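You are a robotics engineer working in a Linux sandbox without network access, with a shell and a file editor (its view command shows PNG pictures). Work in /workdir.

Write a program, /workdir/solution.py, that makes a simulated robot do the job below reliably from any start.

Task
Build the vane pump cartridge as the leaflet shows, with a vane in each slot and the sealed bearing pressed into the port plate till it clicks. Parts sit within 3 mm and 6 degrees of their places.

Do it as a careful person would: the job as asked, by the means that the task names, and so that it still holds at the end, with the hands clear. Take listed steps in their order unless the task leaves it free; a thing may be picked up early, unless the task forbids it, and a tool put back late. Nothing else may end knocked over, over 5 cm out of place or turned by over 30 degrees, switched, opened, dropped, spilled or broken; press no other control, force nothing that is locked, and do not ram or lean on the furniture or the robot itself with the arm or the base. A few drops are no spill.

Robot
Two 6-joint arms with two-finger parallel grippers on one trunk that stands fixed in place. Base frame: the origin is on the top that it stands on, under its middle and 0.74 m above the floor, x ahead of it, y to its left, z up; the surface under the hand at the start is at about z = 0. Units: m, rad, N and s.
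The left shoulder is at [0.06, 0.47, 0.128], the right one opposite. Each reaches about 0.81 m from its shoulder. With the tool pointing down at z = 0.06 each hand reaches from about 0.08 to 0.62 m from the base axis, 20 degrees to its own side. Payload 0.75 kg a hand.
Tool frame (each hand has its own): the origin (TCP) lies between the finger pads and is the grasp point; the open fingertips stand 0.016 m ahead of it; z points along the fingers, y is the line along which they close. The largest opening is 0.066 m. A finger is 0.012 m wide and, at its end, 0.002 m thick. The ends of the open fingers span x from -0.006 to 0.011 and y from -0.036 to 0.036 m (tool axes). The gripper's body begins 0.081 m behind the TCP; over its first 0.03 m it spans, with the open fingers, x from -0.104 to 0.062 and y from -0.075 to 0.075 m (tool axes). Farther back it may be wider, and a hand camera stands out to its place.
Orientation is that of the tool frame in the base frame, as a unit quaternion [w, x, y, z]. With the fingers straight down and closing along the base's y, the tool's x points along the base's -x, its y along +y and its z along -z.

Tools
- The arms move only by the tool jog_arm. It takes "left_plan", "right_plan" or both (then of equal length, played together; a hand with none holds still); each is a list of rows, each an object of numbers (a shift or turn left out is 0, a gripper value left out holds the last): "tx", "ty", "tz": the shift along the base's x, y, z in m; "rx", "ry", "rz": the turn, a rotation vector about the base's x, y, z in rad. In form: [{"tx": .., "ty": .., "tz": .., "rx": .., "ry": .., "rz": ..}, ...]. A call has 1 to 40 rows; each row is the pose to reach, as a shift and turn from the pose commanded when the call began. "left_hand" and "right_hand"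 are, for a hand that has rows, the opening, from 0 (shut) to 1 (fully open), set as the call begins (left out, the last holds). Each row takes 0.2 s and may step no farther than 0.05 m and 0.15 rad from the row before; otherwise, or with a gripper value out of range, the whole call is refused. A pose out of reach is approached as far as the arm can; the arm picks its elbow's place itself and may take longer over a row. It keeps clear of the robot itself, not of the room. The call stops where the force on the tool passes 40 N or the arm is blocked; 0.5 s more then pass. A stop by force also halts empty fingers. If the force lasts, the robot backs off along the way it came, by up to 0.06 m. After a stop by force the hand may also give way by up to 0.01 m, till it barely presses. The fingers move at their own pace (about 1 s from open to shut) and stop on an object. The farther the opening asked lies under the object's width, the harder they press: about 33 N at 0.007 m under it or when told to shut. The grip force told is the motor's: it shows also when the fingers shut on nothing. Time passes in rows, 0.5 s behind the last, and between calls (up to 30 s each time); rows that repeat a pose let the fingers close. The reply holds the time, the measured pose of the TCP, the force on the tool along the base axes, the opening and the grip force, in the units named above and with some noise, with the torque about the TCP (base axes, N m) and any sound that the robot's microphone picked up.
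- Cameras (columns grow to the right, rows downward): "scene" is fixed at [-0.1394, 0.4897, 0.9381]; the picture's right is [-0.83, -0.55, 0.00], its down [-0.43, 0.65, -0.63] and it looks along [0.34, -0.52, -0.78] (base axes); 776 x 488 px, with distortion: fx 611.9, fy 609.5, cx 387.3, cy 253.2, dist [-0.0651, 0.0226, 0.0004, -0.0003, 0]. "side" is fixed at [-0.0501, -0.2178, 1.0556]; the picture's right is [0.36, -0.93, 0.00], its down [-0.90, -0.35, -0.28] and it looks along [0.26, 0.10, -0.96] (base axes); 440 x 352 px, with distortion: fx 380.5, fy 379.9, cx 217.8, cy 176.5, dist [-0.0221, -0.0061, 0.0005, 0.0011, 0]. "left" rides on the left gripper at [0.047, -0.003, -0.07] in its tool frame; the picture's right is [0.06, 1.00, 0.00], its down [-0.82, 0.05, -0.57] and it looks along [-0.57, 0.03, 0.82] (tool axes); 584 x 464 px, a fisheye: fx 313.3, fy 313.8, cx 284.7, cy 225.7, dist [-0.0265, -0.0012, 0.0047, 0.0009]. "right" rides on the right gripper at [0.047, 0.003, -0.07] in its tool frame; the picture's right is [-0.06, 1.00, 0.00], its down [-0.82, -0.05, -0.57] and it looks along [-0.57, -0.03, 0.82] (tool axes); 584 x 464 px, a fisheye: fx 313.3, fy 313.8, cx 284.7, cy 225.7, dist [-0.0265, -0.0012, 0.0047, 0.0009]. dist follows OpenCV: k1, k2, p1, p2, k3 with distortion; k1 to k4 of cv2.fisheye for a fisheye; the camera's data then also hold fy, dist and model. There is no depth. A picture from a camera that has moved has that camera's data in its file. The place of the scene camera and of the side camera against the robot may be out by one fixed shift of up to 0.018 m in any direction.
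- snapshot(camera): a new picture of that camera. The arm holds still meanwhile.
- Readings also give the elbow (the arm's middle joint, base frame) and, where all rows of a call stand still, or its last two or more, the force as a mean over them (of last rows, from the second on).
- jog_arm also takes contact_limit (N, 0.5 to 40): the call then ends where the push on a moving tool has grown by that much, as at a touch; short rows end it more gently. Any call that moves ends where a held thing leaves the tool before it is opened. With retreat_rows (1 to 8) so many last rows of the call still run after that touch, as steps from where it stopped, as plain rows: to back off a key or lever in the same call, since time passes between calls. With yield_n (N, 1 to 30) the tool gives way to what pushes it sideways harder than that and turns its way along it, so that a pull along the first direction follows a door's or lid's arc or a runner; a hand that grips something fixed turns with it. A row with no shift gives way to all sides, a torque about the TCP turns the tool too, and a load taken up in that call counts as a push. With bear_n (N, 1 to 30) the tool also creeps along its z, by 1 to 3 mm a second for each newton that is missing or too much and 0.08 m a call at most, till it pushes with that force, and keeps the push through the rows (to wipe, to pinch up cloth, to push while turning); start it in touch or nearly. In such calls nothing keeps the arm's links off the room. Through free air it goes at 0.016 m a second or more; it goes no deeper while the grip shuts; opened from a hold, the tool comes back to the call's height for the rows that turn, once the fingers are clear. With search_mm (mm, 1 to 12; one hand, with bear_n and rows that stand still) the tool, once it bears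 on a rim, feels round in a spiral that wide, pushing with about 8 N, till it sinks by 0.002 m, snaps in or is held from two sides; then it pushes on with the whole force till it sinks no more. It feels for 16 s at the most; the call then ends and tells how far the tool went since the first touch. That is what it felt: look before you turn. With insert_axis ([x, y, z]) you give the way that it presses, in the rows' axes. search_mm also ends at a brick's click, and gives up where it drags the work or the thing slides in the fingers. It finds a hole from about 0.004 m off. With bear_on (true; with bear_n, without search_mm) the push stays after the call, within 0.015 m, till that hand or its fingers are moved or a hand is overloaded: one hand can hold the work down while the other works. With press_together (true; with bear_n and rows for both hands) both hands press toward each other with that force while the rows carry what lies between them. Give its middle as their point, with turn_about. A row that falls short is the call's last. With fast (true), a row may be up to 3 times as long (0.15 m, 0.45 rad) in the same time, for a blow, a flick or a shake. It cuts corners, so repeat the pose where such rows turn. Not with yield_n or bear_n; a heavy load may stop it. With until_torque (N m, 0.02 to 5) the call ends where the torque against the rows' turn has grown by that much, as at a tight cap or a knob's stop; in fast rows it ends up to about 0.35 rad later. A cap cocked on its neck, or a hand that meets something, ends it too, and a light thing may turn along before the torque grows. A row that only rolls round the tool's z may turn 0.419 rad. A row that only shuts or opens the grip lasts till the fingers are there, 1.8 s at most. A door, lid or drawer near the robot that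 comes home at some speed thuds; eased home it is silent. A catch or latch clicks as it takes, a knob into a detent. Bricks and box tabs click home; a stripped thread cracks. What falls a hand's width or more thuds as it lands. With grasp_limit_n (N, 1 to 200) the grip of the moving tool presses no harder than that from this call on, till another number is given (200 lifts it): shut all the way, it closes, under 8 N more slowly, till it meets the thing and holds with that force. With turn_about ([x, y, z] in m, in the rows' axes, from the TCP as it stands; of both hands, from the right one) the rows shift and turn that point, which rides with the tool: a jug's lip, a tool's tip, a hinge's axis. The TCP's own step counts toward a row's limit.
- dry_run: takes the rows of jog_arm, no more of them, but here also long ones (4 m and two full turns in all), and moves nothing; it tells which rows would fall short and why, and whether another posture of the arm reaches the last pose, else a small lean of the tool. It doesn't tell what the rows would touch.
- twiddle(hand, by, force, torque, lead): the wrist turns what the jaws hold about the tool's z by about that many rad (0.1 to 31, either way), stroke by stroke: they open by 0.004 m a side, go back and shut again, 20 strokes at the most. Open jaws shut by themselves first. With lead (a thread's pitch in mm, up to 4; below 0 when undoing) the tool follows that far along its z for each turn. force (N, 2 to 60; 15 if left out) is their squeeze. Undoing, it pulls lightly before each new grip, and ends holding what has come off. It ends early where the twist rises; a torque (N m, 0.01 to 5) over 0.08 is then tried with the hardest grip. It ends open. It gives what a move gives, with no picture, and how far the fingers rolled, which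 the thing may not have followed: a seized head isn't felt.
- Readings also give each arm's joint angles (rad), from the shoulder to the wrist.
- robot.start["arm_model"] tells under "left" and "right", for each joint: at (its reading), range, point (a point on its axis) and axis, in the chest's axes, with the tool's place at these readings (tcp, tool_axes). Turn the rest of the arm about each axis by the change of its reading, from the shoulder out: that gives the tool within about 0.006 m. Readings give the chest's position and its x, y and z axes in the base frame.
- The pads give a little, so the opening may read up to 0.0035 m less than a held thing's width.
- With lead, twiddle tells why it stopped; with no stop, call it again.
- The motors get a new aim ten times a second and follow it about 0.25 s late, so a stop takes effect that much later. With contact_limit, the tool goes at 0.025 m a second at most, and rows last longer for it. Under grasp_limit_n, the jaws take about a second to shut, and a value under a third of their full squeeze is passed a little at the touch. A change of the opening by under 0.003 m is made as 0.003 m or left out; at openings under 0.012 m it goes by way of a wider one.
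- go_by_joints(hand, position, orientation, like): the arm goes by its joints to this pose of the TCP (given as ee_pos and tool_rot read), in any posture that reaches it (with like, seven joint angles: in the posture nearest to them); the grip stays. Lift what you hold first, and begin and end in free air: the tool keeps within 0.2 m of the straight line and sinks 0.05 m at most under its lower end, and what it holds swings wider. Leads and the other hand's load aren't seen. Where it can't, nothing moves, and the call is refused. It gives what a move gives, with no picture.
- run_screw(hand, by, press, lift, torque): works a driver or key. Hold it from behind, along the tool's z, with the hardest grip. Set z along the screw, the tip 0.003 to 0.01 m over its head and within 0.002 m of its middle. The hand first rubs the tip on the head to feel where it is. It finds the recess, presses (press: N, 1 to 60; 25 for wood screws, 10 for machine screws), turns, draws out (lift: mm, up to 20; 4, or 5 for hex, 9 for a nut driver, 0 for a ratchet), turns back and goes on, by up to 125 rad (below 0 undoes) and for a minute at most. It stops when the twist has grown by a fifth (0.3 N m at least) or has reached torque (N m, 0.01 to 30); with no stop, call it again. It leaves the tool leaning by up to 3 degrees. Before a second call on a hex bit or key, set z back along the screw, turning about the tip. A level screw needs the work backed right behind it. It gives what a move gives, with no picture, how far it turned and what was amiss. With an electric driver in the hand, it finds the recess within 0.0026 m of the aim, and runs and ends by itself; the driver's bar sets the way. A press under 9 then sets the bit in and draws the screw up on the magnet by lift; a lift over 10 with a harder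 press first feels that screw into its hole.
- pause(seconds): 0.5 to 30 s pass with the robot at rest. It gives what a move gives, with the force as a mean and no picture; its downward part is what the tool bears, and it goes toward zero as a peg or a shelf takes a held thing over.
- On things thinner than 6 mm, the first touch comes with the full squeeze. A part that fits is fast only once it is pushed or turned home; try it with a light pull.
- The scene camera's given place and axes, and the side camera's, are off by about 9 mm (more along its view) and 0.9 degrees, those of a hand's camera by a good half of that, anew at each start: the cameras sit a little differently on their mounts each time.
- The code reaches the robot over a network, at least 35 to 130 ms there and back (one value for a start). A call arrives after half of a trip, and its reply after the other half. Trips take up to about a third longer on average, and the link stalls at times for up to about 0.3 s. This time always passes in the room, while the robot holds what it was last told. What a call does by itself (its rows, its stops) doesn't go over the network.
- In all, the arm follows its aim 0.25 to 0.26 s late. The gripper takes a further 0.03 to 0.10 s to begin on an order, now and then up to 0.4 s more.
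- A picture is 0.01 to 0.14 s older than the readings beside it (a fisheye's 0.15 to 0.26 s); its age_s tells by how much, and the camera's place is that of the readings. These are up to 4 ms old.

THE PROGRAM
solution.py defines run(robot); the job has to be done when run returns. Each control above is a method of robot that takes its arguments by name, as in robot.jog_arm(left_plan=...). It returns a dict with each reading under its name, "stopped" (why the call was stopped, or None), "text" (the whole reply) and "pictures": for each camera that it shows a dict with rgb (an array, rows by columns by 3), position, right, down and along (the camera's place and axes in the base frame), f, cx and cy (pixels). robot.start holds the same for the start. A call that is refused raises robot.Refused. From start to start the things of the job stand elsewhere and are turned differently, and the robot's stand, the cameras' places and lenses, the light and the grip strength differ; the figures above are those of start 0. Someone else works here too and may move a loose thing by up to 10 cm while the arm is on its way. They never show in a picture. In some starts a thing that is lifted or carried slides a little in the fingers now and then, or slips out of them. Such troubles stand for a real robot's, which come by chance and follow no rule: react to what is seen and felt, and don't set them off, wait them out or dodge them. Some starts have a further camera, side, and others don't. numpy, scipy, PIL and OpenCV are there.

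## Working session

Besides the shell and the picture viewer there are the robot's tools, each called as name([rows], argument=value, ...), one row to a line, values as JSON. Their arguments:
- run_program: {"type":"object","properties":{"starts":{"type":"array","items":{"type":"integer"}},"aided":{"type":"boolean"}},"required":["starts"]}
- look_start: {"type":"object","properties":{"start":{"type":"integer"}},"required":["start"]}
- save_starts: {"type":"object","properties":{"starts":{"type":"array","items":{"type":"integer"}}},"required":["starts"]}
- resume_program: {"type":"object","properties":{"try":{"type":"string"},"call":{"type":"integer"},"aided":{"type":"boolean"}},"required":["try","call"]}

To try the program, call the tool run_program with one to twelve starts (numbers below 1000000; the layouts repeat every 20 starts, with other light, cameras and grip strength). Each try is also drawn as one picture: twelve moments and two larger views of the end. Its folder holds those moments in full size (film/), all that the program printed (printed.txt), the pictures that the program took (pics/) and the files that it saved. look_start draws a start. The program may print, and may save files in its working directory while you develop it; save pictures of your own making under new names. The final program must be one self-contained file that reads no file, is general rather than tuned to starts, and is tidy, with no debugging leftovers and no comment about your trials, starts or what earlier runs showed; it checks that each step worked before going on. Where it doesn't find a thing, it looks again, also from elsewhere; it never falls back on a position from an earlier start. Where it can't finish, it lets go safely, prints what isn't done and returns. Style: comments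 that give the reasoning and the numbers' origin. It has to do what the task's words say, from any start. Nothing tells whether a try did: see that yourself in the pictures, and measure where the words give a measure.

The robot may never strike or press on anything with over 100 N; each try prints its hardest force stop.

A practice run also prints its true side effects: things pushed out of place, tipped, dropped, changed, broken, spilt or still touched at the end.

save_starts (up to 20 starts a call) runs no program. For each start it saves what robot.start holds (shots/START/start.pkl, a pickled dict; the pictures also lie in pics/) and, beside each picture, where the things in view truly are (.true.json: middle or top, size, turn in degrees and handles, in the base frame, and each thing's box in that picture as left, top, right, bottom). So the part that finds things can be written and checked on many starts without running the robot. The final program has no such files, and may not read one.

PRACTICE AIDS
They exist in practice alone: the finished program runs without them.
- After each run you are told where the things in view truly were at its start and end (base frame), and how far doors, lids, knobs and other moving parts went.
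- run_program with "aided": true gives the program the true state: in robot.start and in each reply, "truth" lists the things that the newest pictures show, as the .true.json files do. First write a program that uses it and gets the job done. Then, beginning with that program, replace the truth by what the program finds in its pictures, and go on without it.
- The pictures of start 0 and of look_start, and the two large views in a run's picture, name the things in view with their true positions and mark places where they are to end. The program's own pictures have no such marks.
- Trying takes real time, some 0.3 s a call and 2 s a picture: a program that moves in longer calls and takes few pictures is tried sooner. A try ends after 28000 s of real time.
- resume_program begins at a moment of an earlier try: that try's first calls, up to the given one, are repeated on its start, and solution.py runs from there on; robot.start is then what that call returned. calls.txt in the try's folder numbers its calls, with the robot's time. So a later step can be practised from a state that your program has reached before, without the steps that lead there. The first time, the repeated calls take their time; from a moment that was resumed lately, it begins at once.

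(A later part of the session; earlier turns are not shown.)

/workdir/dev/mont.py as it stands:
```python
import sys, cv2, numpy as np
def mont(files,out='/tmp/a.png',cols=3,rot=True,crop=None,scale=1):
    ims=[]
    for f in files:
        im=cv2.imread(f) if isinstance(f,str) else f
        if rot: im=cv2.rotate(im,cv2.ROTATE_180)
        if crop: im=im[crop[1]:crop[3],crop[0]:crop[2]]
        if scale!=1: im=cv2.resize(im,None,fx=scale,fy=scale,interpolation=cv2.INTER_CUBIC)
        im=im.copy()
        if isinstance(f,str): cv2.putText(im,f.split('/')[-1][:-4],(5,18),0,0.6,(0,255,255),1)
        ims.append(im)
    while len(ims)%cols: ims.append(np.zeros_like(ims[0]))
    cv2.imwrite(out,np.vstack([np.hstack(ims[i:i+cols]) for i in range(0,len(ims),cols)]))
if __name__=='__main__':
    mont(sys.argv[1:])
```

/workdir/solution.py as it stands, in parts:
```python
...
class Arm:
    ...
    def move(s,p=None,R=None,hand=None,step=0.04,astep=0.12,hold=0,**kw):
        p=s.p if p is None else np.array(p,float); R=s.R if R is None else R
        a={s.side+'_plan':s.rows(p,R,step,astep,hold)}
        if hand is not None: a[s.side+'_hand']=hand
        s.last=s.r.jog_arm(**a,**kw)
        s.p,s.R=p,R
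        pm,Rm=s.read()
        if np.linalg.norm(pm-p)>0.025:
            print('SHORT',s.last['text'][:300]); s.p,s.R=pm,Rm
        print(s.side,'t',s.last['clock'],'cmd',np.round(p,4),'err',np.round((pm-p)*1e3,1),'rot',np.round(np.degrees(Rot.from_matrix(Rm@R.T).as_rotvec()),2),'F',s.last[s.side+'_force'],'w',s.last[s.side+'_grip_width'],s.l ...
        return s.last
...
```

View /tmp/a.png

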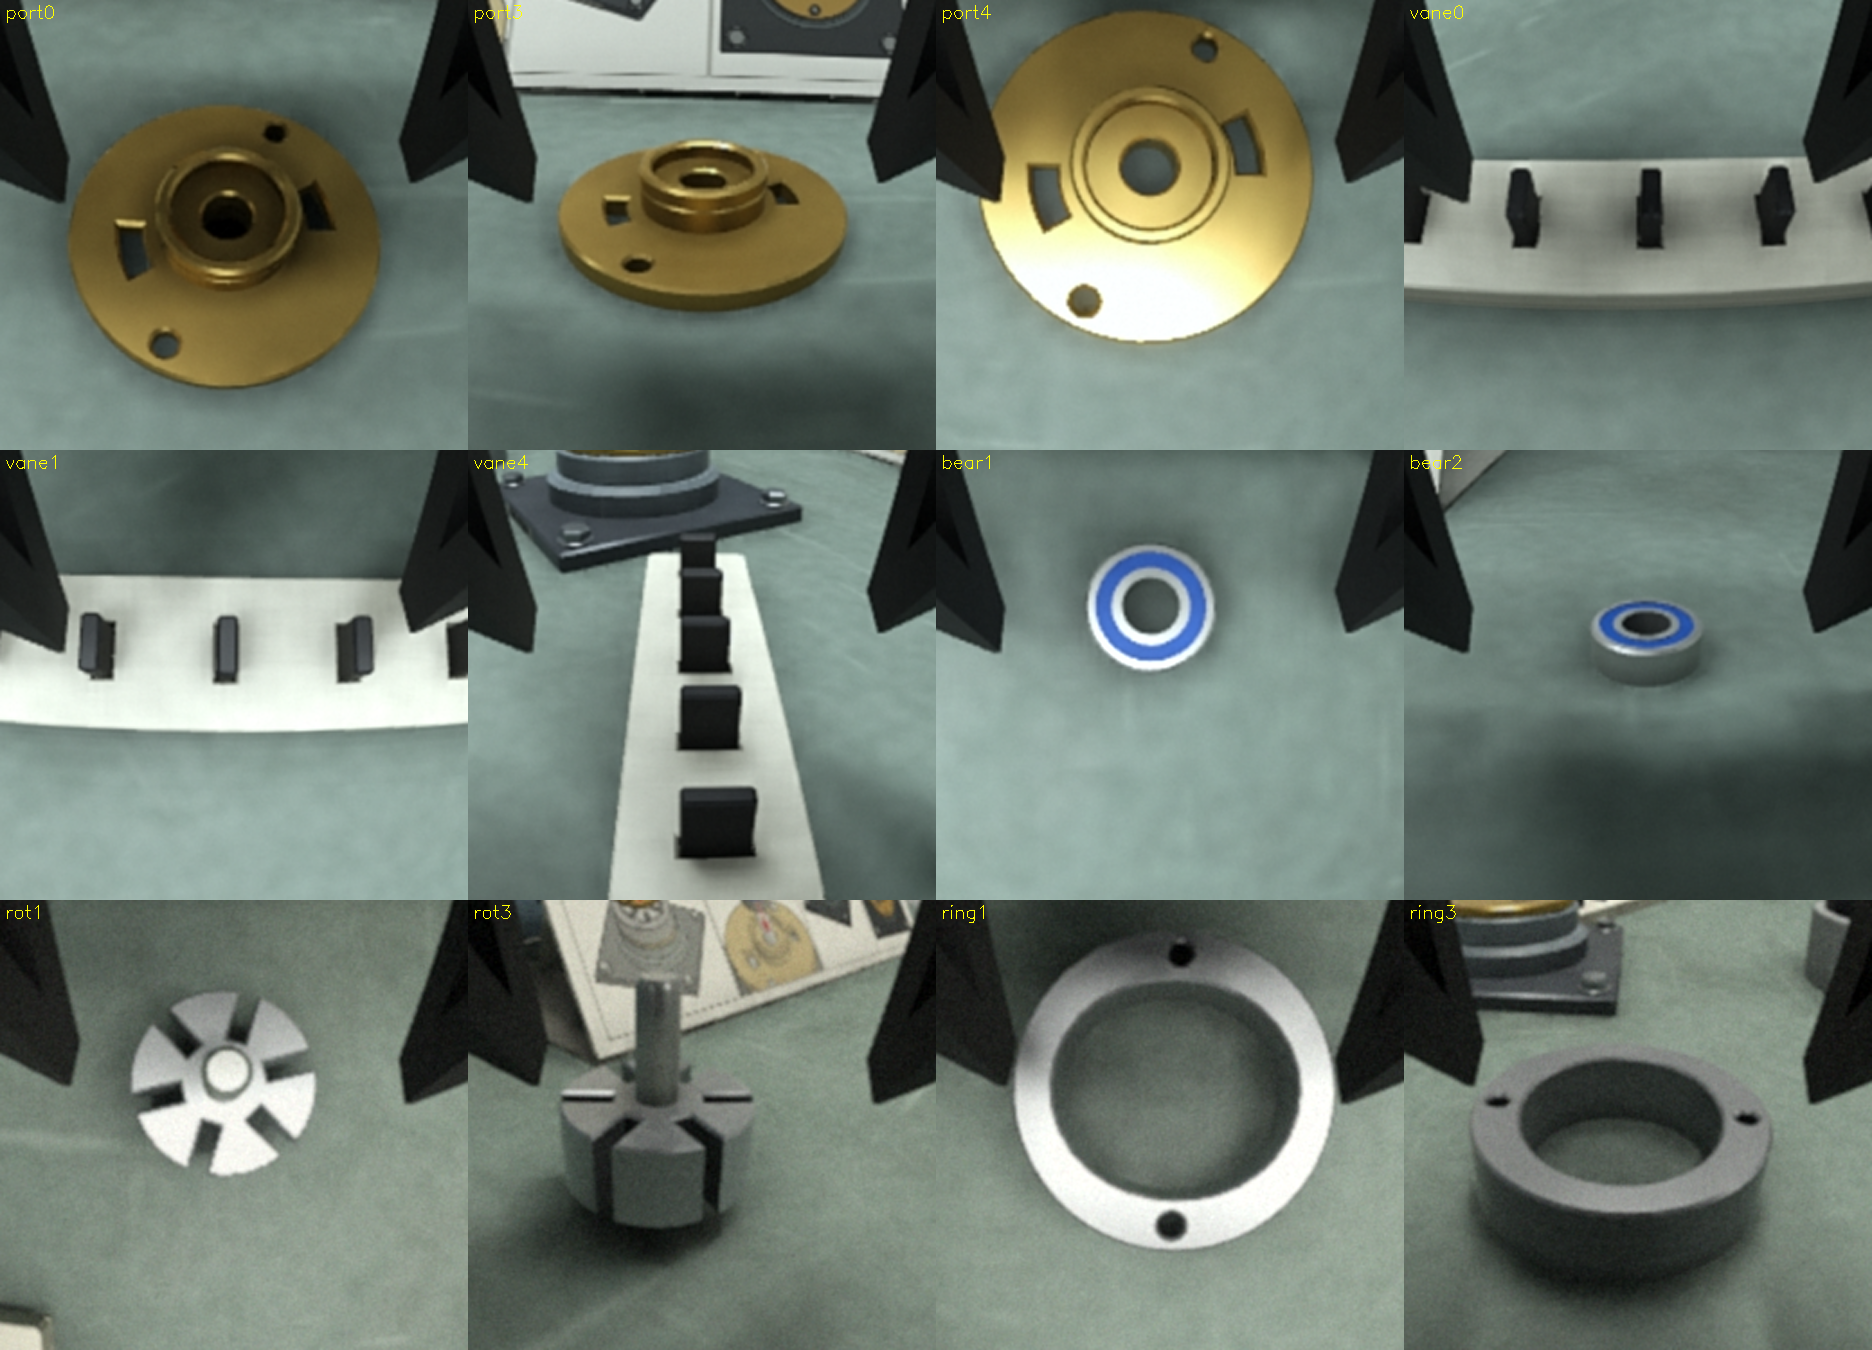

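```bash
cd /workdir
cat > dev/vis.py <<'EOF'
import numpy as np, cv2, pickle
from scipy.spatial.transform import Rotation as Rot
MM=1e-3
def pose(R=None,p=None):
    T=np.eye(4)
    if R is not None: T[:3,:3]=R
    if p is not None: T[:3,3]=p
    return T
def inv(T):
    R=T[:3,:3].T; return pose(R,-R@T[:3,3])
def app(T,P): return P@T[:3,:3].T+T[:3,3]
def rot(v): return cv2.Rodrigues(np.asarray(v,float))[0]
def rotvec(R): return Rot.from_matrix(R[:3,:3]).as_rotvec()
def Rz(a): return rot([0,0,a])
def Ry(a): return rot([0,a,0])
def Rx(a): return rot([a,0,0])
def q2R(q): return Rot.from_quat([q[1],q[2],q[3],q[0]]).as_matrix()
def twist(x): return pose(rot(x[3:6]),x[:3])
class View:
    def __init__(s,pic):
        s.rgb=pic['rgb']; s.h,s.w=s.rgb.shape[:2]
        s.f=np.array([pic['f'],pic.get('fy',pic['f'])]); s.c=np.array([pic['cx'],pic['cy']])
        s.k=np.array(pic['dist'],float); s.fish=pic['model']=='fisheye'
        U,_,V=np.linalg.svd(np.c_[pic['right'],pic['down'],pic['along']])
        s.T=pose(U@V,pic['position'])
        im=s.rgb.astype(np.float32)
        r,g,b=im[...,0],im[...,1],im[...,2]
        ch=np.dstack([(r+g+b)/3,1.2*(g-r),0.8*(b-(r+g)/2)])
        ch=cv2.GaussianBlur(ch,(0,0),0.8)
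        s.gx=cv2.Scharr(ch,cv2.CV_32F,1,0)/32; s.gy=cv2.Scharr(ch,cv2.CV_32F,0,1)/32
        s.mask=np.ones((s.h,s.w),bool)
    def project(s,P):
        r=np.hypot(P[...,0],P[...,1])+1e-12
        t=np.arctan2(r,P[...,2]); t2=t*t; k=s.k
        d=t*(1+t2*(k[0]+t2*(k[1]+t2*(k[2]+t2*k[3]))))
        return P[...,:2]*(d/r)[...,None]*s.f+s.c
    def rays(s,uv):
        x=(np.asarray(uv,float)-s.c)/s.f; d=np.linalg.norm(x,axis=-1)+1e-12; t=d.copy(); k=s.k
        for _ in range(8):
            t2=t*t; t=d/(1+t2*(k[0]+t2*(k[1]+t2*(k[2]+t2*k[3]))))
        return np.concatenate([x*(np.sin(t)/d)[...,None],np.cos(t)[...,None]],-1)
    def strength(s,uv,n,offs):
        Q=(uv[:,None]+offs[None,:,None]*n[:,None]).astype(np.float32)
        gx=cv2.remap(s.gx,Q[...,0],Q[...,1],cv2.INTER_CUBIC); gy=cv2.remap(s.gy,Q[...,0],Q[...,1],cv2.INTER_CUBIC)
        a=gx*n[:,0,None,None]+gy*n[:,1,None,None]; b=gy*n[:,0,None,None]-gx*n[:,1,None,None]
        return np.linalg.norm(a,axis=2),np.linalg.norm(b,axis=2),a
def arc(r,z,c=(0,0),a0=0,a1=360,n=None,ry=None):
    ry=r if ry is None else ry
    a=np.radians(a0+(a1-a0)*(np.arange(n)+.5)/n)
    P=np.c_[c[0]+r*np.cos(a),c[1]+ry*np.sin(a),np.full(n,z)]
    T=np.c_[-r*np.sin(a),ry*np.cos(a),np.zeros(n)]
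    return P,T/np.linalg.norm(T,axis=1)[:,None]
def seg(a,b,n):
    a,b=np.array(a,float),np.array(b,float); t=(np.arange(n)+.5)/n
    return a+t[:,None]*(b-a),np.tile((b-a)/np.linalg.norm(b-a),(n,1))
def limb(eye,r,z0,z1,c,n):
    d=eye[:2]-c; D=np.linalg.norm(d); a=np.arctan2(d[1],d[0]); b=np.arccos(min(r/D,1))
    o=[seg((c[0]+r*np.cos(t),c[1]+r*np.sin(t),z0),(c[0]+r*np.cos(t),c[1]+r*np.sin(t),z1),n) for t in (a-b,a+b)]
    return np.vstack([o[0][0],o[1][0]]),np.vstack([o[0][1],o[1][1]])
def cyl(P,r,z0,z1,c=(0,0)):
    return ((P[...,0]-c[0])**2+(P[...,1]-c[1])**2<r*r)&(P[...,2]>z0)&(P[...,2]<z1)
def finger_mask(v):
    g=cv2.GaussianBlur(v.rgb.max(2),(0,0),1.5)
    m=(g<48).astype(np.uint8); m=cv2.morphologyEx(m,cv2.MORPH_OPEN,np.ones((9,9),np.uint8))
    n,l,st,_=cv2.connectedComponentsWithStats(m)
    big=np.isin(l,[i for i in range(1,n) if st[i,4]>5000 or l[0,0]==i or l[0,-1]==i])
    v.mask=cv2.dilate(big.astype(np.uint8),np.ones((9,9),np.uint8))==0
def points(model,d,T):
    eye=inv(T)[:3,3]/MM
    E=model[0](d,eye)
    return np.vstack([e[0] for e in E.values()]),np.vstack([e[1] for e in E.values()]),np.concatenate([[k]*len(e[0]) for k,e in E.items()]),eye
def visible(model,d,T,v):
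    P,Tn,lab,eye=points(model,d,T)
    D=eye-P; D/=np.linalg.norm(D,axis=1)[:,None]
    hid=model[1](d,P[:,None]+D[:,None]*np.arange(1.5,100,1.5)[None,:,None]).any(1)
    uv=v.project(app(T,P*MM)); i=np.round(uv).astype(int)
    ok=(i[:,0]>4)&(i[:,0]<v.w-5)&(i[:,1]>4)&(i[:,1]<v.h-5)&~hid
    ok[ok]=v.mask[i[ok,1],i[ok,0]]
    return ok
def proj(model,d,T,v,ok):
    P,Tn,lab,eye=points(model,d,T); P,Tn=P[ok],Tn[ok]
    uv=v.project(app(T,P*MM)); t=v.project(app(T,(P+.1*Tn)*MM))-uv
    t/=np.linalg.norm(t,axis=1)[:,None]+1e-12
    return uv,np.c_[t[:,1],-t[:,0]],lab[ok]
def match(v,uv,n,R):
    offs=np.arange(-R-1,R+1.01,0.5)
    a,b,_=v.strength(uv,n,offs)
    s=np.maximum(a-1.0*b,0); pk=np.zeros_like(a,bool); pk[:,1:-1]=(a[:,1:-1]>=a[:,:-2])&(a[:,1:-1]>a[:,2:])
    sc=np.where(pk,s/(s+4)*np.exp(-.5*(offs/R)**2*2),0); j=np.clip(sc.argmax(1),1,len(offs)-2); i=np.arange(len(uv))
    sub=.5*(a[i,j-1]-a[i,j+1])/np.minimum(a[i,j-1]-2*a[i,j]+a[i,j+1],-1e-6)
    w=np.where(pk[i,j],s[i,j]**2/(s[i,j]**2+9),0)
    return uv+n*(offs[j]+.5*np.clip(sub,-1,1))[:,None],w
def coarse(model,d,T,v,R=60):
    ok=visible(model,d,T,v); uv,n,_=proj(model,d,T,v,ok)
    xx=(v.gx**2-v.gy**2).sum(2); xy=2*(v.gx*v.gy).sum(2); m=(v.gx**2+v.gy**2).sum(2)
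    F=cv2.GaussianBlur(np.dstack([xx,xy])*(v.mask/(m+16))[...,None].astype(np.float32),(0,0),2.5)
    F=cv2.copyMakeBorder(F,R,R,R,R,cv2.BORDER_CONSTANT)
    S=np.zeros((2*R+1,2*R+1),np.float32)
    for (u,w),(a,b) in zip(np.round(uv).astype(int),n):
        W=F[w:w+2*R+1,u:u+2*R+1]; S+=W[...,0]*(a*a-b*b)+W[...,1]*2*a*b
    j=np.unravel_index(S.argmax(),S.shape); c=uv.mean(0)
    r0,r1=v.rays(c),v.rays(c+[j[1]-R,j[0]-R])
    return pose(rot(np.cross(r0,r1)))@T,S.max()/len(uv)
def refine(model,d,T,v,Rs=(8,6,4,3,2,1.5,1.5),sig=(.02,.1)):
    T0=T.copy()
    for R in Rs:
        ok=visible(model,d,T,v); uv,n,_=proj(model,d,T,v,ok); q,w=match(v,uv,n,R)
        P=points(model,d,T)[0][ok]*MM
        for it in range(3):
            f=lambda x:((v.project(app(T@twist(x),P))-q)*n).sum(1)
            r=f(np.zeros(6)); J=np.array([(f(e*1e-5)-r)/1e-5 for e in np.eye(6)]).T
            ww=w/(1+(r/(.35*R))**2)
            D=inv(T0)@T; x0=np.r_[D[:3,3],rotvec(D)]; L=np.diag(1/np.repeat(sig,3)**2)*R
            T=T@twist(-np.linalg.solve(J.T@(J*ww[:,None])+L,J.T@(ww*r)+L@x0))
    return T,(w*(abs(r)<1)).mean(),np.sqrt((ww*r*r).sum()/ww.sum())
def draw(model,d,T,v,sc=3,half=150):
    ok=visible(model,d,T,v); uv,n,_=proj(model,d,T,v,ok)
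    im=cv2.resize(v.rgb[...,::-1],None,fx=sc,fy=sc,interpolation=cv2.INTER_CUBIC)
    for p in uv: cv2.circle(im,tuple(np.round((p+.5)*sc-.5).astype(int)),1,(0,0,255),-1)
    c=np.round((uv.min(0)+uv.max(0))/2*sc).astype(int); H=half*sc
    im=cv2.copyMakeBorder(im,H,H,H,H,cv2.BORDER_CONSTANT)
    return im[c[1]:c[1]+2*H,c[0]:c[0]+2*H]
def load(f):
    r=pickle.load(open(f,'rb')); side=list(r['pictures'])[0]; v=View(r['pictures'][side]); finger_mask(v); v.r=r; v.side=side
    return v
from scipy.optimize import least_squares
def bundle(model,d,free,Ts,vs,Rs=(5,4,3,2,1.5,1.5)):
    d=dict(d); Ts=list(Ts)
    for R in Rs:
        M=[]
        for T,v in zip(Ts,vs):
            ok=visible(model,d,T,v); uv,n,lab=proj(model,d,T,v,ok); q,w=match(v,uv,n,R); M.append((ok,n,q,w,lab))
        for it in range(3):
            nf=len(free); H=np.zeros((nf+6*len(vs),)*2); g=np.zeros(len(H)); res=[]
            for k,(T,v,(ok,n,q,w,lab)) in enumerate(zip(Ts,vs,M)):
                f=lambda dd,x:((v.project(app(T@twist(x),points(model,dd,T)[0][ok]*MM))-q)*n).sum(1)
                r=f(d,np.zeros(6))
                J=np.array([(f({**d,a:d[a]+.01},np.zeros(6))-r)/.01 for a in free]+[(f(d,e*1e-5)-r)/1e-5 for e in np.eye(6)]).T
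                ww=w/(1+(r/(.35*R))**2); idx=np.r_[np.arange(nf),nf+6*k+np.arange(6)]
                H[np.ix_(idx,idx)]+=J.T@(J*ww[:,None]); g[idx]+=J.T@(ww*r); res.append((r,ww,lab))
            x=-np.linalg.solve(H+np.diag(np.r_[np.ones(nf),np.ones(6*len(vs))*100]),g)
            for a,e in zip(free,x): d[a]+=e
            Ts=[T@twist(x[nf+6*k:nf+6*k+6]) for k,T in enumerate(Ts)]
    r,ww,lab=map(np.concatenate,zip(*res))
    print({a:round(float(d[a]),2) for a in free})
    print(' '.join(f"{l}:{(lab==l).sum()},{ww[lab==l].mean():.2f},{np.sqrt((ww*r*r)[lab==l].sum()/(ww[lab==l].sum()+1e-9)):.2f}" for l in np.unique(lab)))
    return d,Ts
EOF
cat > dev/m_fix.py <<'EOF'
from vis import *
from mont import mont
def cat(*es): return np.vstack([e[0] for e in es]),np.vstack([e[1] for e in es])
def square(h,z,n):
    C=[(h,h),(-h,h),(-h,-h),(h,-h)]
    return cat(*[seg((*C[i],z),(*C[(i+1)%4],z),n) for i in range(4)])
def kidney(r0,r1,a0,a1,z):
    o=[]
    for s in (0,180):
        o+=[arc(r0,z,a0=a0+s,a1=a1+s,n=6),arc(r1,z,a0=a0+s,a1=a1+s,n=6)]
        for a in np.radians([a0+s,a1+s]): o.append(seg((r0*np.cos(a),r0*np.sin(a),z),(r1*np.cos(a),r1*np.sin(a),z),3))
    return cat(*o)
def fe(d,eye):
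    z=d['z']
    return dict(top=arc(d['r'],z,n=120),bore=arc(d['rb'],z,n=24),base=square(d['h'],d['zb'],40),foot=square(d['h'],0,30),
      low=arc(d['r'],d['zl'],n=60),c1=arc(d['r1'],d['z1'],n=80),c2=arc(d['r2'],d['z2'],n=80),c2f=arc(d['r2'],d['zb'],n=60),c1f=arc(d['r1'],d['z2'],n=60),
      pins=cat(*[limb(eye,d['rp'],z+1,d['zp']-3,np.array([s*d['xp'],0]),14) for s in (1,-1)]),
      tips=cat(*[arc(d['rt'],d['zp'],(s*d['xp'],0),n=8) for s in (1,-1)]),
      ports=kidney(d['k0'],d['k1'],d['a0'],d['a1'],z),
      wash=cat(*[arc(d['rw'],d['zw'],(a*d['hb'],b*d['hb']),n=16) for a in(1,-1) for b in (1,-1)]))
def fi(d,P):
    e=.3
    return (cyl(P,d['r']-e,d['zl'],d['z']-e)|cyl(P,d['r1']-e,0,d['z1']-e)|cyl(P,d['r2']-e,0,d['z2']-e)|
      ((abs(P[...,0])<d['h']-e)&(abs(P[...,1])<d['h']-e)&(P[...,2]<d['zb']-e))|cyl(P,d['rp']-e,0,d['zp']-2,(d['xp'],0))|cyl(P,d['rp']-e,0,d['zp']-2,(-d['xp'],0))
      |cyl(abs(P),6,0,d['zb']+6,(d['hb'],d['hb'])))
FIX=(fe,fi)
D=dict(z=45,r=42,rb=6.5,h=65,zb=8,zl=40,r1=43,z1=38,r2=50,z2=20,rp=3,zp=80,xp=35.5,rt=1.8,k0=23,k1=29,a0=-60,a1=-30,rw=8,zw=9,hb=54)
if __name__=='__main__':
    vs=[load(f'../runs/003_start0/fixR{i}.pkl') for i in range(13)]
    Ts=[inv(v.T)@pose(Rz(0),[0.265,0.005,0]) for v in vs]
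    Ts=[coarse(FIX,D,T,v)[0] for T,v in zip(Ts,vs)]
    mont([draw(FIX,D,Ts[i],vs[i],2,160) for i in (0,3,4,5,9,12)])
EOF
cd dev && python3 m_fix.py
```

```text
(no output)
```

View /tmp/a.png

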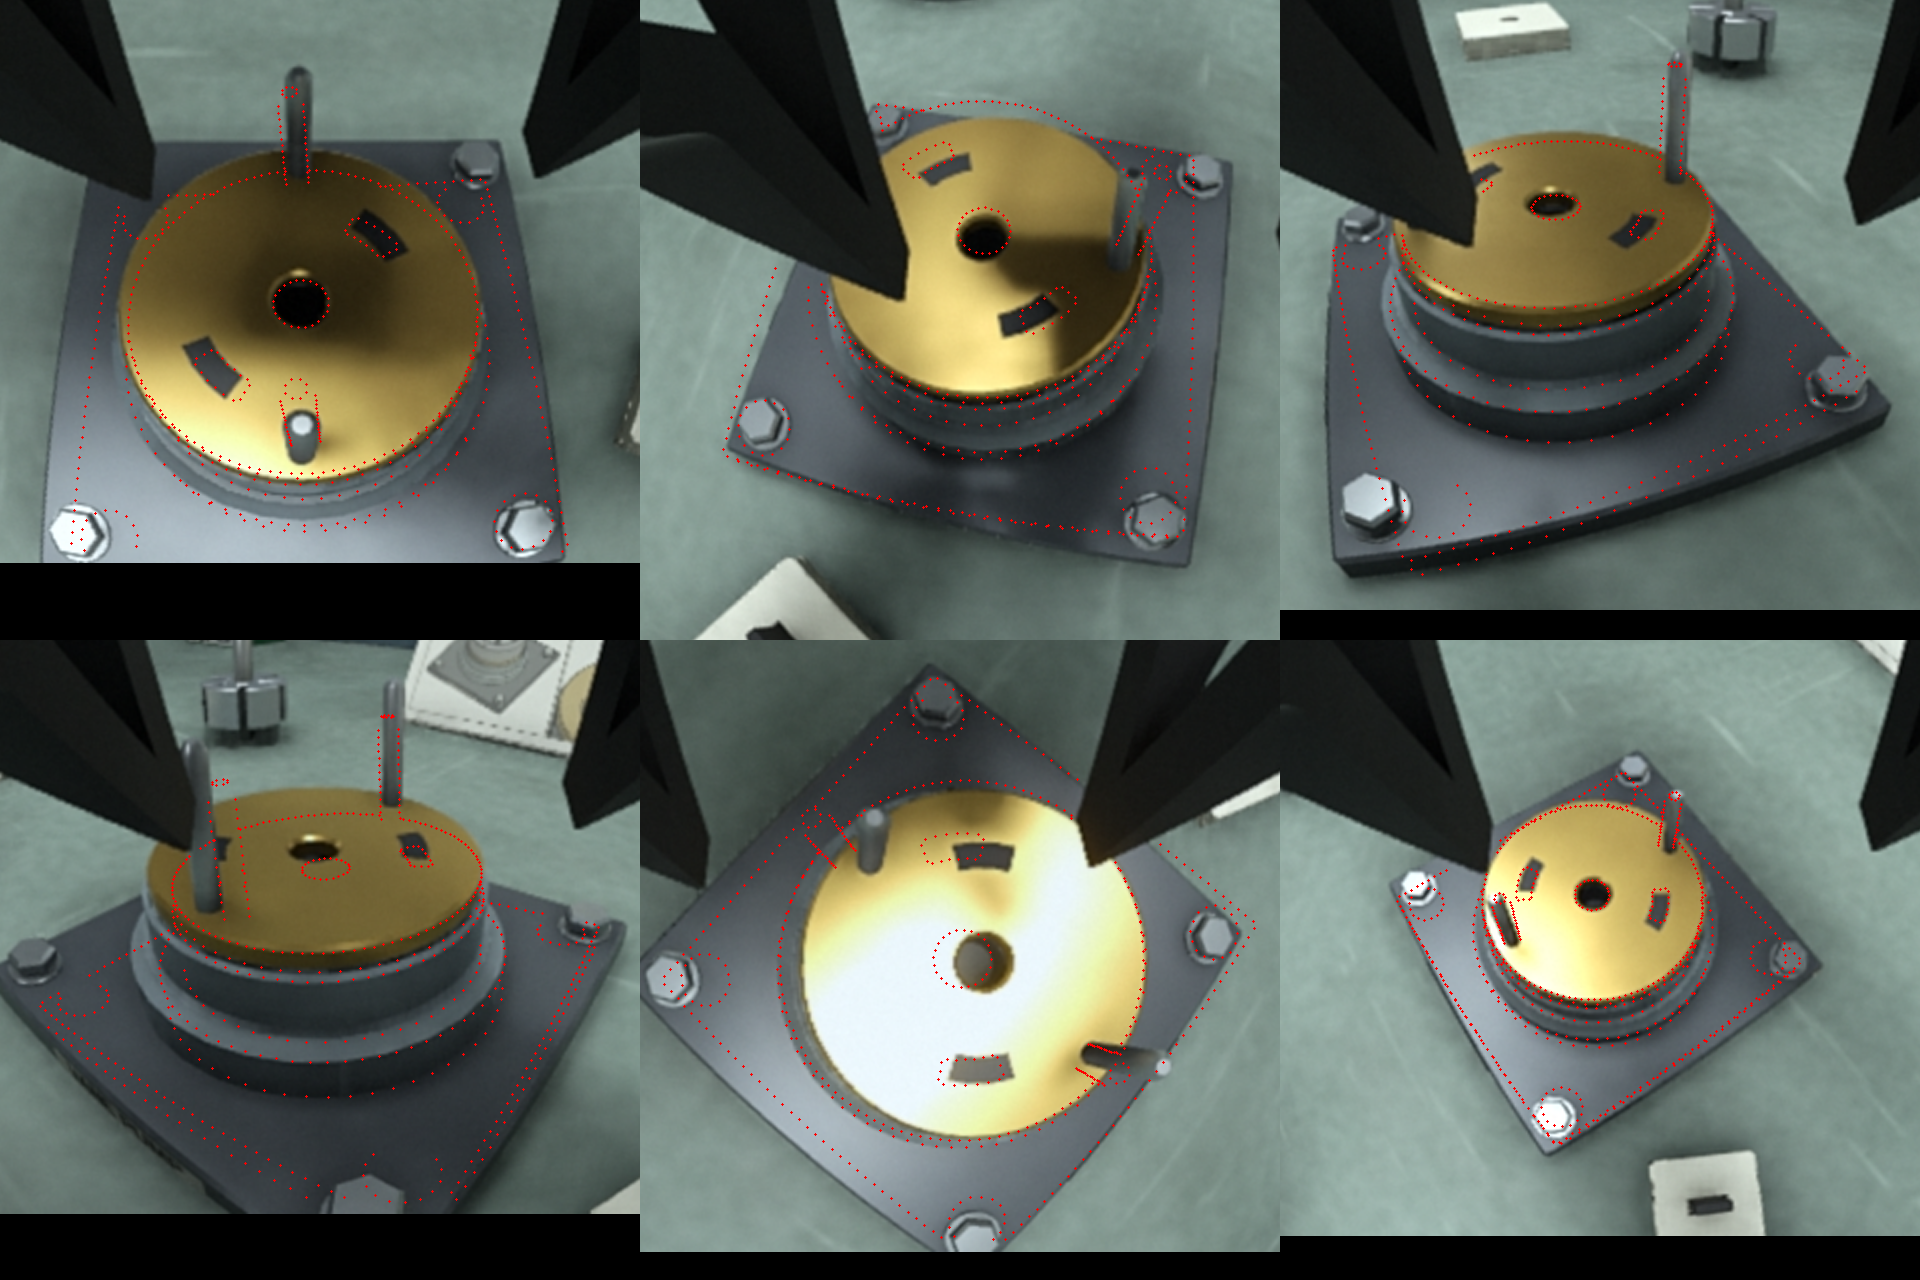

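```bash
cd /workdir/dev && cat > t1.py <<'EOF'
from m_fix import *
L={0:dict(bpm=(378,263),bmp=(180,448),bmm=(402,445),c=(290,331),pb=(290,266),pt=(289,219),mt=(291,396),mb=(291,408),kp=(330,300),km=(246,366)),
3:dict(bpp=(363,218),bpm=(341,392),bmm=(144,343),bmp=(208,193),c=(255,250),pb=(327,260),pt=(331,221),kp=(277,290),km=(235,216)),
4:dict(bpm=(398,349),bmm=(164,409),bmp=(160,269),c=(254,260),pb=(318,246),pt=(318,186),kp=(296,274)),
9:dict(bpm=(331,188),bmm=(468,305),bmp=(349,455),bpp=(198,328),c=(354,318),pb=(299,269),pt=(301,246),mt=(445,370),mb=(410,366),kp=(355,266),km=(353,372))}
vs={i:load(f'../runs/003_start0/fixR{i}.pkl') for i in L}
def lm(x):
    hb,z,zp,kx,ky=x; zb=14
    return dict(bpp=(hb,hb,zb),bpm=(hb,-hb,zb),bmp=(-hb,hb,zb),bmm=(-hb,-hb,zb),c=(0,0,z),pb=(35.5,0,z),pt=(35.5,0,zp),mb=(-35.5,0,z),mt=(-35.5,0,zp),kp=(kx,ky,z),km=(-kx,-ky,z))
def f(x):
    m=lm(x[:5]); o=[]
    for k,(i,v) in enumerate(vs.items()):
        T=inv(v.T)@pose(None,[.265,0,0])@twist(x[5+6*k:11+6*k])
        for n,p in L[i].items(): o+=list(v.project(app(T,np.array(m[n])*MM))-(np.array([583,463])-p))
    return o
s=least_squares(f,np.r_[55,45,80,18,-18,np.zeros(24)]); print(s.x[:5],np.std(s.fun)); print(np.round(s.x[5:].reshape(4,6),4))
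EOF
python3 t1.py
```

```text
[ 57.32890173  45.87493141  81.10434798  16.14555975 -19.17632428] 0.8749910050112746
[[-0.03    0.0002 -0.0052  0.0106  0.0458 -0.0357]
 [-0.03    0.0094  0.0001  0.0177  0.0384 -0.0267]
 [-0.0199  0.0059  0.0037  0.0348  0.0325 -0.0739]
 [-0.0335 -0.0061 -0.0007  0.0409  0.0501 -0.0171]]
```

```bash
cd /workdir/dev && cat > t2.py <<'EOF'
from m_fix import *
D.update(z=46,zp=82,hb=57.5,h=68,k0=22,k1=28,a0=-65,a1=-35,zl=41,z1=38,r1=45,r2=52,zb=8)
vs=[load(f'../runs/003_start0/fixR{i}.pkl') for i in range(13)]
Ts=[inv(v.T)@pose(None,[0.265,0,0])@twist([-.028,.002,0,.025,.04,-.035]) for v in vs]
Ts=[coarse(FIX,D,T,v,30)[0] for T,v in zip(Ts,vs)]
Ts=[refine(FIX,D,T,v,(8,8,6,5))[0] for T,v in zip(Ts,vs)]
free=[k for k in D if k not in('r','z')]
D,Ts=bundle(FIX,D,free,Ts,vs,(7,6,5,5,4,3,2,1.5,1.5))
pickle.dump((D,Ts),open('fix.pk','wb'))
mont([draw(FIX,D,Ts[i],vs[i],2,160) for i in (0,3,4,5,9,12)])
EOF
time python3 t2.py
```

```text
{'rb': 6.98, 'h': 70.0, 'zb': 10.52, 'zl': 40.2, 'r1': 43.2, 'z1': 38.79, 'r2': 50.62, 'z2': 21.24, 'rp': 2.99, 'zp': 83.26, 'xp': 35.7, 'rt': 1.51, 'k0': 22.43, 'k1': 28.86, 'a0': -65.76, 'a1': -34.17, 'rw': 8.43, 'zw': 11.78, 'hb': 58.73}
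base:1668,0.52,0.44 bore:304,0.46,0.52 c1:513,0.39,0.55 c1f:239,0.22,0.71 c2:637,0.44,0.44 c2f:203,0.33,0.56 foot:224,0.29,0.74 low:266,0.46,0.52 pins:662,0.69,0.26 ports:434,0.74,0.29 tips:183,0.42,0.38 top:1400,0.68,0.32 wash:617,0.43,0.49
real	0m12.333s
user	0m12.327s
sys	0m0.159s
```

View /tmp/a.png

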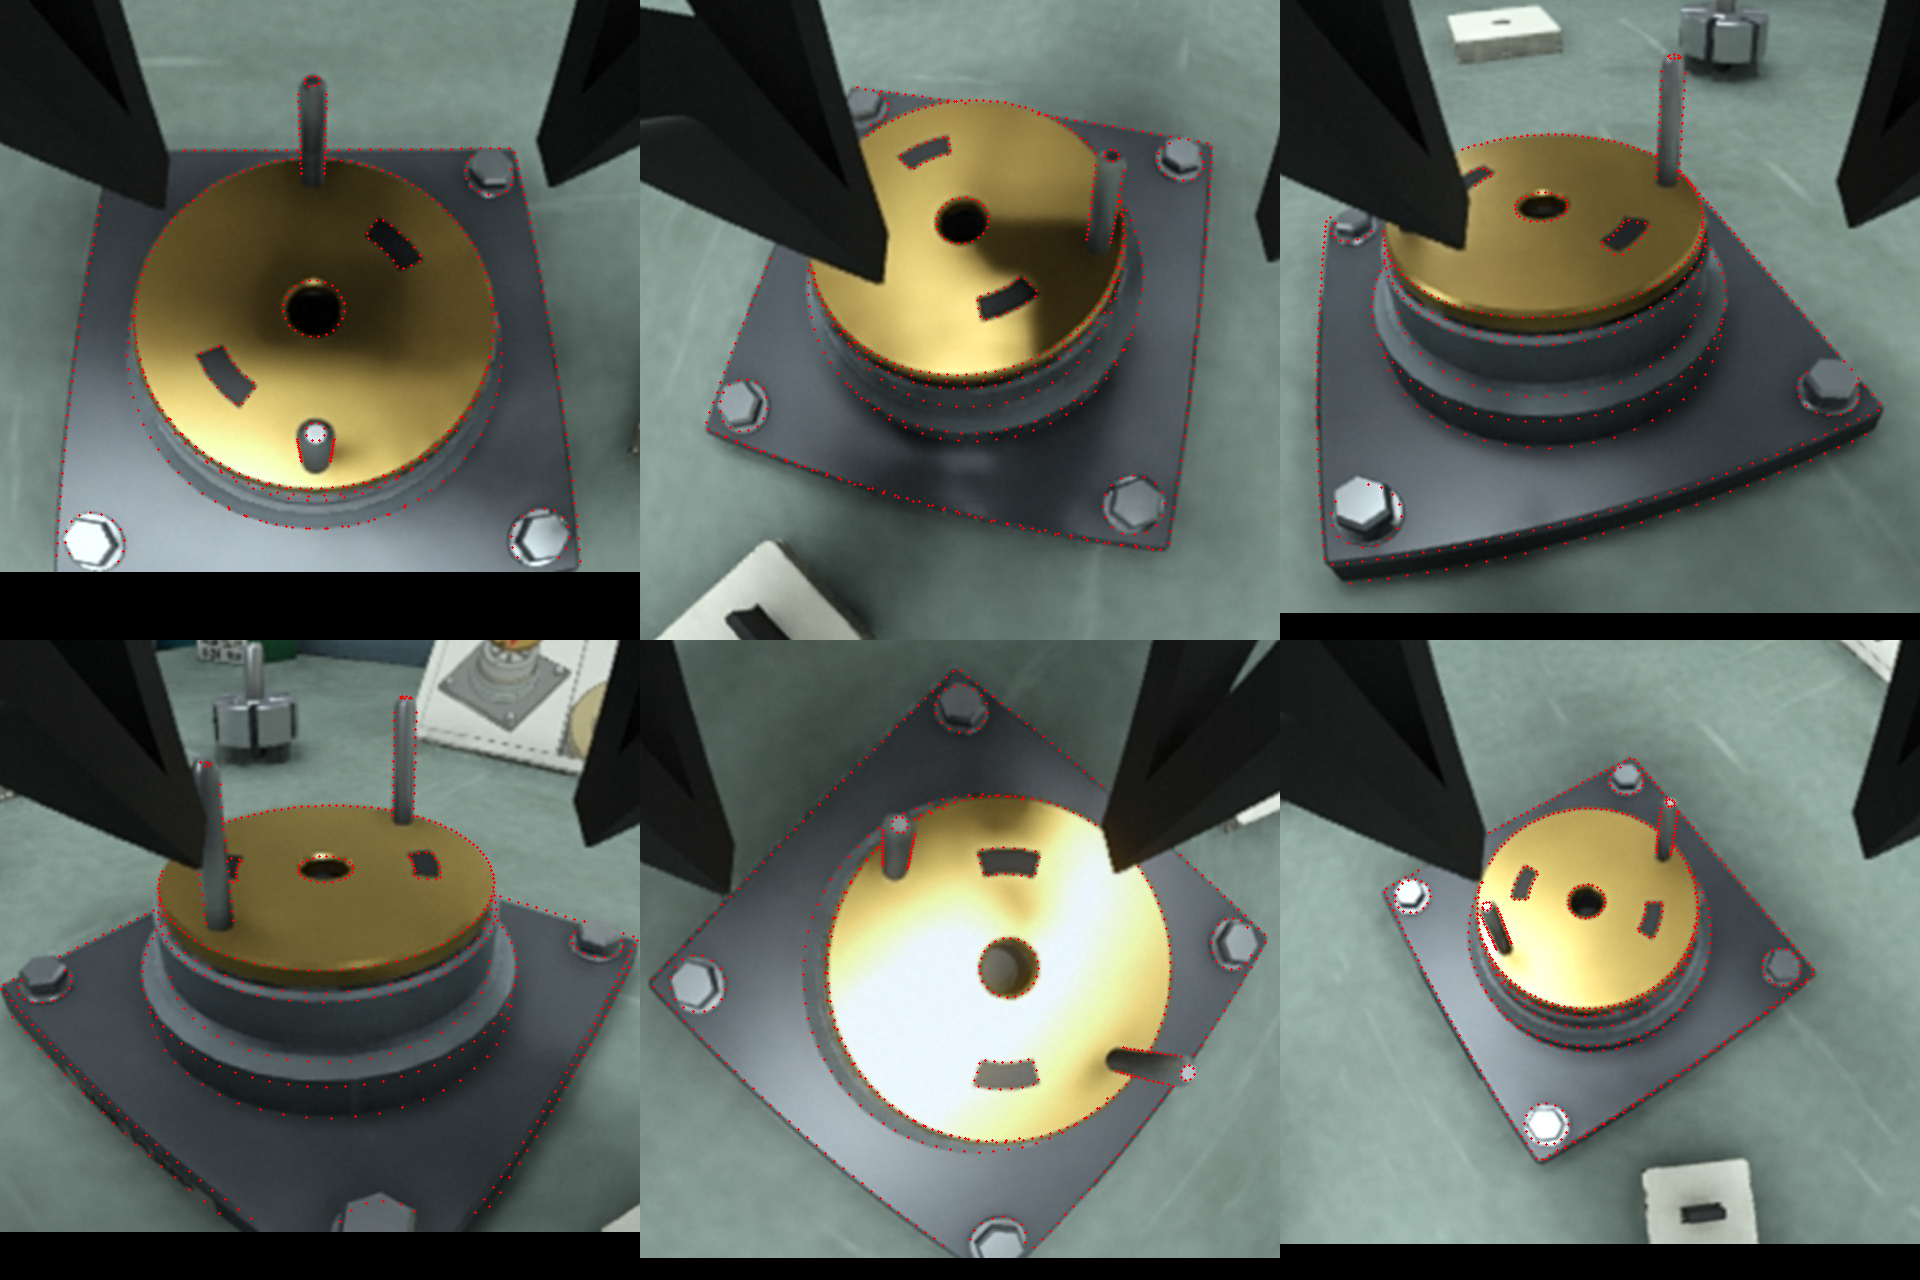

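```bash
cd /workdir/dev && cat > t3.py <<'EOF'
from m_fix import *
D,Ts=pickle.load(open('fix.pk','rb'))
vs=[load(f'../runs/003_start0/fixR{i}.pkl') for i in range(13)]
vl=[load(f'../runs/003_start0/fixL{i}.pkl') for i in range(10)]
Tl=[]
for v in vl:
    best=None
    for dx in (0,-.03):
      for yaw in (-.06,0,.06):
        T=inv(v.T)@pose(Rz(yaw),[0.265+dx,0,0]); T=coarse(FIX,D,T,v,70)[0]; o=refine(FIX,D,T,v,(10,8,8,6,4,3,2,1.5))
        if best is None or o[1]>best[1]: best=o
    Tl.append(best[0]); print(best[1:])
D.update(zl=39.5,z1=36,r1=45,z2=21,r2=51)
D,TT=bundle(FIX,D,[k for k in D if k not in('r','z')],Ts+Tl,vs+vl,(4,3,3,2,2,1.5,1.5))
pickle.dump((D,TT),open('fix2.pk','wb'))
for T,v in zip(TT,vs+vl):
    W=v.T@T
    print(v.side,np.round(W[:3,3]*1e3,1),np.round(np.degrees(rotvec(W)),2),v.r[v.side+'_joint angles'])
EOF
time python3 t3.py
```

```text
(np.float64(0.7561999503994848), np.float64(0.38521157378181975))
(np.float64(0.6741292850279087), np.float64(0.43550455918219644))
(np.float64(0.6949110310338547), np.float64(0.3786273914375712))
(np.float64(0.66220563060569), np.float64(0.37910513099998433))
(np.float64(0.5546969254386648), np.float64(0.5569565238307393))
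(np.float64(0.61256893841407), np.float64(0.4703489857718999))
(np.float64(0.7104414554152892), np.float64(0.43163438415572464))
(np.float64(0.5976767777623847), np.float64(0.4907209697160416))
(np.float64(0.7486675049689534), np.float64(0.39216800417050657))
(np.float64(0.6583408521652012), np.float64(0.4313264025357577))
{'rb': 6.94, 'h': 69.67, 'zb': 11.13, 'zl': 40.06, 'r1': 44.1, 'z1': 35.69, 'r2': 50.48, 'z2': 22.99, 'rp': 2.97, 'zp': 83.21, 'xp': 35.68, 'rt': 1.53, 'k0': 22.44, 'k1': 28.84, 'a0': -65.84, 'a1': -34.25, 'rw': 8.44, 'zw': 11.14, 'hb': 58.75}
base:2963,0.52,0.43 bore:544,0.47,0.52 c1:936,0.27,0.58 c1f:421,0.33,0.51 c2:1126,0.48,0.40 c2f:353,0.40,0.46 foot:386,0.33,0.65 low:463,0.43,0.53 pins:1160,0.66,0.27 ports:766,0.75,0.27 tips:312,0.39,0.42 top:2450,0.66,0.34 wash:1010,0.48,0.43Traceback (most recent call last):
  File "/workdir/dev/t3.py", line 18, in <module>
    print(v.side,np.round(W[:3,3]*1e3,1),np.round(np.degrees(rotvec(W)),2),v.r[v.side+'_joint angles'])
                                                                           ~~~^^^^^^^^^^^^^^^^^^^^^^^^
KeyError: 'right_joint angles'

real	0m23.041s
user	0m22.910s
sys	0m0.241s
```

```bash
cd /workdir/dev && python3 -c "
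import pickle
r=pickle.load(open('../runs/003_start0/fixR1.pkl','rb')); print(r.keys()); print(r['text']); print(r['truth'] if 'truth' in r else None)" | cut -c1-900; cat ../runs/003_start0/pics/003_right.json; ls ../runs/003_start0/pics | head -20
```

```text
dict_keys(['stopped', 'text', 'taken', 'truth', 'pictures'])
taken
[{'name': 'cam ring', 'centre': [0.161, 0.188, 0.012], 'size': [0.084, 0.084, 0.024], 'yaw': 87.0, 'tilt': 0, 'foot_top_z': [0.0, 0.024]}, {'name': 'slotted rotor', 'centre': [0.391, 0.188, 0.036], 'size': [0.054, 0.054, 0.072], 'yaw': 44.0, 'tilt': 0, 'foot_top_z': [0.0, 0.072]}, {'name': 'carbon vane', 'centre': [0.204, -0.12, 0.016], 'size': [0.014, 0.005, 0.024], 'yaw': -30.0, 'tilt': 0, 'foot_top_z': [0.004, 0.028]}, {'name': 'carbon vane', 'centre': [0.188, -0.148, 0.016], 'size': [0.014, 0.005, 0.024], 'yaw': -30.0, 'tilt': 0, 'foot_top_z': [0.004, 0.028]}, {'name': 'carbon vane', 'centre': [0.172, -0.175, 0.016], 'size': [0.014, 0.005, 0.024], 'yaw': -30.0, 'tilt': 0, 'foot_top_z': [0.004, 0.028]}, {'name': 'carbon vane', 'centre': [0.156, -0.203, 0.016], 'size': [0.014, 0.005, 0.024], 'yaw': -30.0, 'tilt': 0, 'foot_top_z': [0.004, 0.028]}, {'name': 'carbon vane', 'centre': [0.14
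{"position": [0.1924, 0.0003, 0.1763], "right": [0.0557, 0.9983, -0.014], "down": [0.8136, -0.0373, 0.5803], "along": [0.5789, -0.0437, -0.8142], "f": 313.3, "cx": 284.7, "cy": 225.7, "fy": 313.8, "dist": [-0.0265, -0.0012, 0.0047, 0.0009], "model": "fisheye", "age_s": 0.208}000_left.json
000_left.png
000_right.json
000_right.png
000_scene.json
000_scene.png
000_side.json
000_side.png
003_right.json
003_right.png
006_right.json
006_right.png
008_right.json
008_right.png
010_right.json
010_right.png
013_right.json
013_right.png
015_right.json
015_right.png
```

```bash
cd /workdir/dev && cat > t4.py <<'EOF'
from m_fix import *
np.set_printoptions(suppress=True,precision=4,linewidth=160)
for side in ('left','right'):
    M=[]
    for i in range(20):
        s=pickle.load(open(f'../shots/{i}/start.pkl','rb'))
        v=View(s['pictures'][side]); T=pose(q2R(s[side+'_tool_rot']),s[side+'_ee_pos']); m=inv(T)@v.T; M.append(m)
        if i<4: print(m[:3,3]*1e3,np.degrees(rotvec(m)),v.f,v.c,v.k)
    print(np.mean(M,0),np.std(M,0))
    # zero-pose geometry
    for i in range(3):
        s=pickle.load(open(f'../shots/{i}/start.pkl','rb')); a=s['arm_model'][side]
        def fk(q):
            T=np.eye(4); P=[];A=[]
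            for j in range(7):
                ax=np.array(a['axis'][j]); p=np.array(a['point'][j])
                P.append(app(T,p)); A.append(T[:3,:3]@ax)
                if j==2: continue
                R=rot(ax/np.linalg.norm(ax)*(q[j]-a['at'][j])); T=T@pose(R,p-R@p)
            return T@pose(np.array(a['tool_axes']).T,a['tcp']),np.array(P),np.array(A)
        T,P,A=fk(np.zeros(7)); print(np.c_[P,A][[0,1,3,4,5,6]] if i==0 else P[[3,5]].ravel()); print(T[:3].ravel())
EOF
python3 t4.py
```

```text
[ 46.8152  -2.3346 -69.7881] [-28.0639 -26.5096  83.6895] [313.3 313.8] [284.7 225.7] [-0.0265 -0.0012  0.0047  0.0009]
[ 46.9723  -3.071  -69.9053] [-28.1184 -26.2933  83.6706] [313.3 313.8] [284.7 225.7] [-0.0265 -0.0012  0.0047  0.0009]
[ 47.0177  -2.7242 -69.4985] [-27.9773 -26.4181  83.5939] [313.3 313.8] [284.7 225.7] [-0.0265 -0.0012  0.0047  0.0009]
[ 46.9148  -3.2235 -69.5087] [-28.1078 -26.3385  83.6589] [313.3 313.8] [284.7 225.7] [-0.0265 -0.0012  0.0047  0.0009]
[[ 0.0604 -0.8166 -0.574   0.0475]
 [ 0.9982  0.0493  0.0349 -0.0029]
 [-0.0002 -0.5751  0.8181 -0.0694]
 [ 0.      0.      0.      1.    ]] [[0.0011 0.0007 0.001  0.0008]
 [0.0001 0.0012 0.0011 0.0003]
 [0.0012 0.001  0.0007 0.0005]
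 [0.     0.     0.     0.    ]]
[[ 0.06    0.47   -0.048   0.      0.     -1.    ]
 [ 0.06    0.47    0.      0.0001  1.      0.    ]
 [ 0.1196  0.47    0.3     0.0001  1.     -0.    ]
 [ 0.1196  0.47    0.5    -0.     -0.0001 -1.    ]
 [ 0.1195  0.47    0.6     0.0001  1.     -0.    ]
 [ 0.1196  0.47    0.7048  0.0001 -0.     -1.    ]]
[ 1.      0.0008 -0.0009  0.1195 -0.0008  1.      0.      0.47    0.0009  0.0001  1.      0.7998]
[0.1195 0.47   0.3001 0.1195 0.47   0.6   ]
[ 1.      0.0008 -0.0008  0.1194 -0.0008  1.     -0.      0.47    0.0009  0.      1.      0.7998]
[0.1196 0.47   0.3001 0.1196 0.47   0.6   ]
[ 1.      0.0008 -0.0008  0.1195 -0.0008  1.     -0.0001  0.47    0.0008  0.0001  1.      0.7997]
[ 47.111    3.1834 -69.0755] [-26.9572 -28.4777  90.2324] [313.3 313.8] [284.7 225.7] [-0.0265 -0.0012  0.0047  0.0009]
[ 44.0809   2.4696 -65.3161] [-26.8951 -28.403   90.233 ] [313.3 313.8] [284.7 225.7] [-0.0265 -0.0012  0.0047  0.0009]
[ 47.341    3.2275 -69.0098] [-26.8919 -28.4642  90.2837] [313.3 313.8] [284.7 225.7] [-0.0265 -0.0012  0.0047  0.0009]
[ 46.9044   2.5089 -69.399 ] [-26.9429 -28.4743  90.2326] [313.3 313.8] [284.7 225.7] [-0.0265 -0.0012  0.0047  0.0009]
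[[-0.0599 -0.8166 -0.574   0.0471]
 [ 0.9982 -0.0493 -0.0341  0.0028]
 [-0.0005 -0.575   0.8181 -0.0691]
 [ 0.      0.      0.      1.    ]] [[0.0011 0.0007 0.001  0.0008]
 [0.0001 0.0011 0.0011 0.0003]
 [0.0011 0.001  0.0007 0.0009]
 [0.     0.     0.     0.    ]]
[[ 0.06   -0.47   -0.048   0.      0.      1.    ]
 [ 0.06   -0.47    0.     -0.0001  1.      0.    ]
 [ 0.1196 -0.47    0.3    -0.0001  1.     -0.    ]
 [ 0.1196 -0.47    0.5     0.0001 -0.0001  1.    ]
 [ 0.1196 -0.47    0.6001 -0.0001  1.      0.    ]
 [ 0.1195 -0.47    0.7049  0.     -0.      1.    ]]
[ 1.     -0.001  -0.0008  0.1196  0.0009  1.     -0.     -0.47    0.0008  0.      1.      0.7998]
[ 0.1196 -0.47    0.3001  0.1196 -0.47    0.6   ]
[ 1.     -0.0008 -0.0009  0.1194  0.0008  1.     -0.     -0.47    0.0008  0.0001  1.      0.7998]
[ 0.1195 -0.47    0.3001  0.1195 -0.47    0.6001]
[ 1.     -0.0007 -0.0009  0.1195  0.0007  1.     -0.     -0.47    0.0009  0.      1.      0.7998]
```

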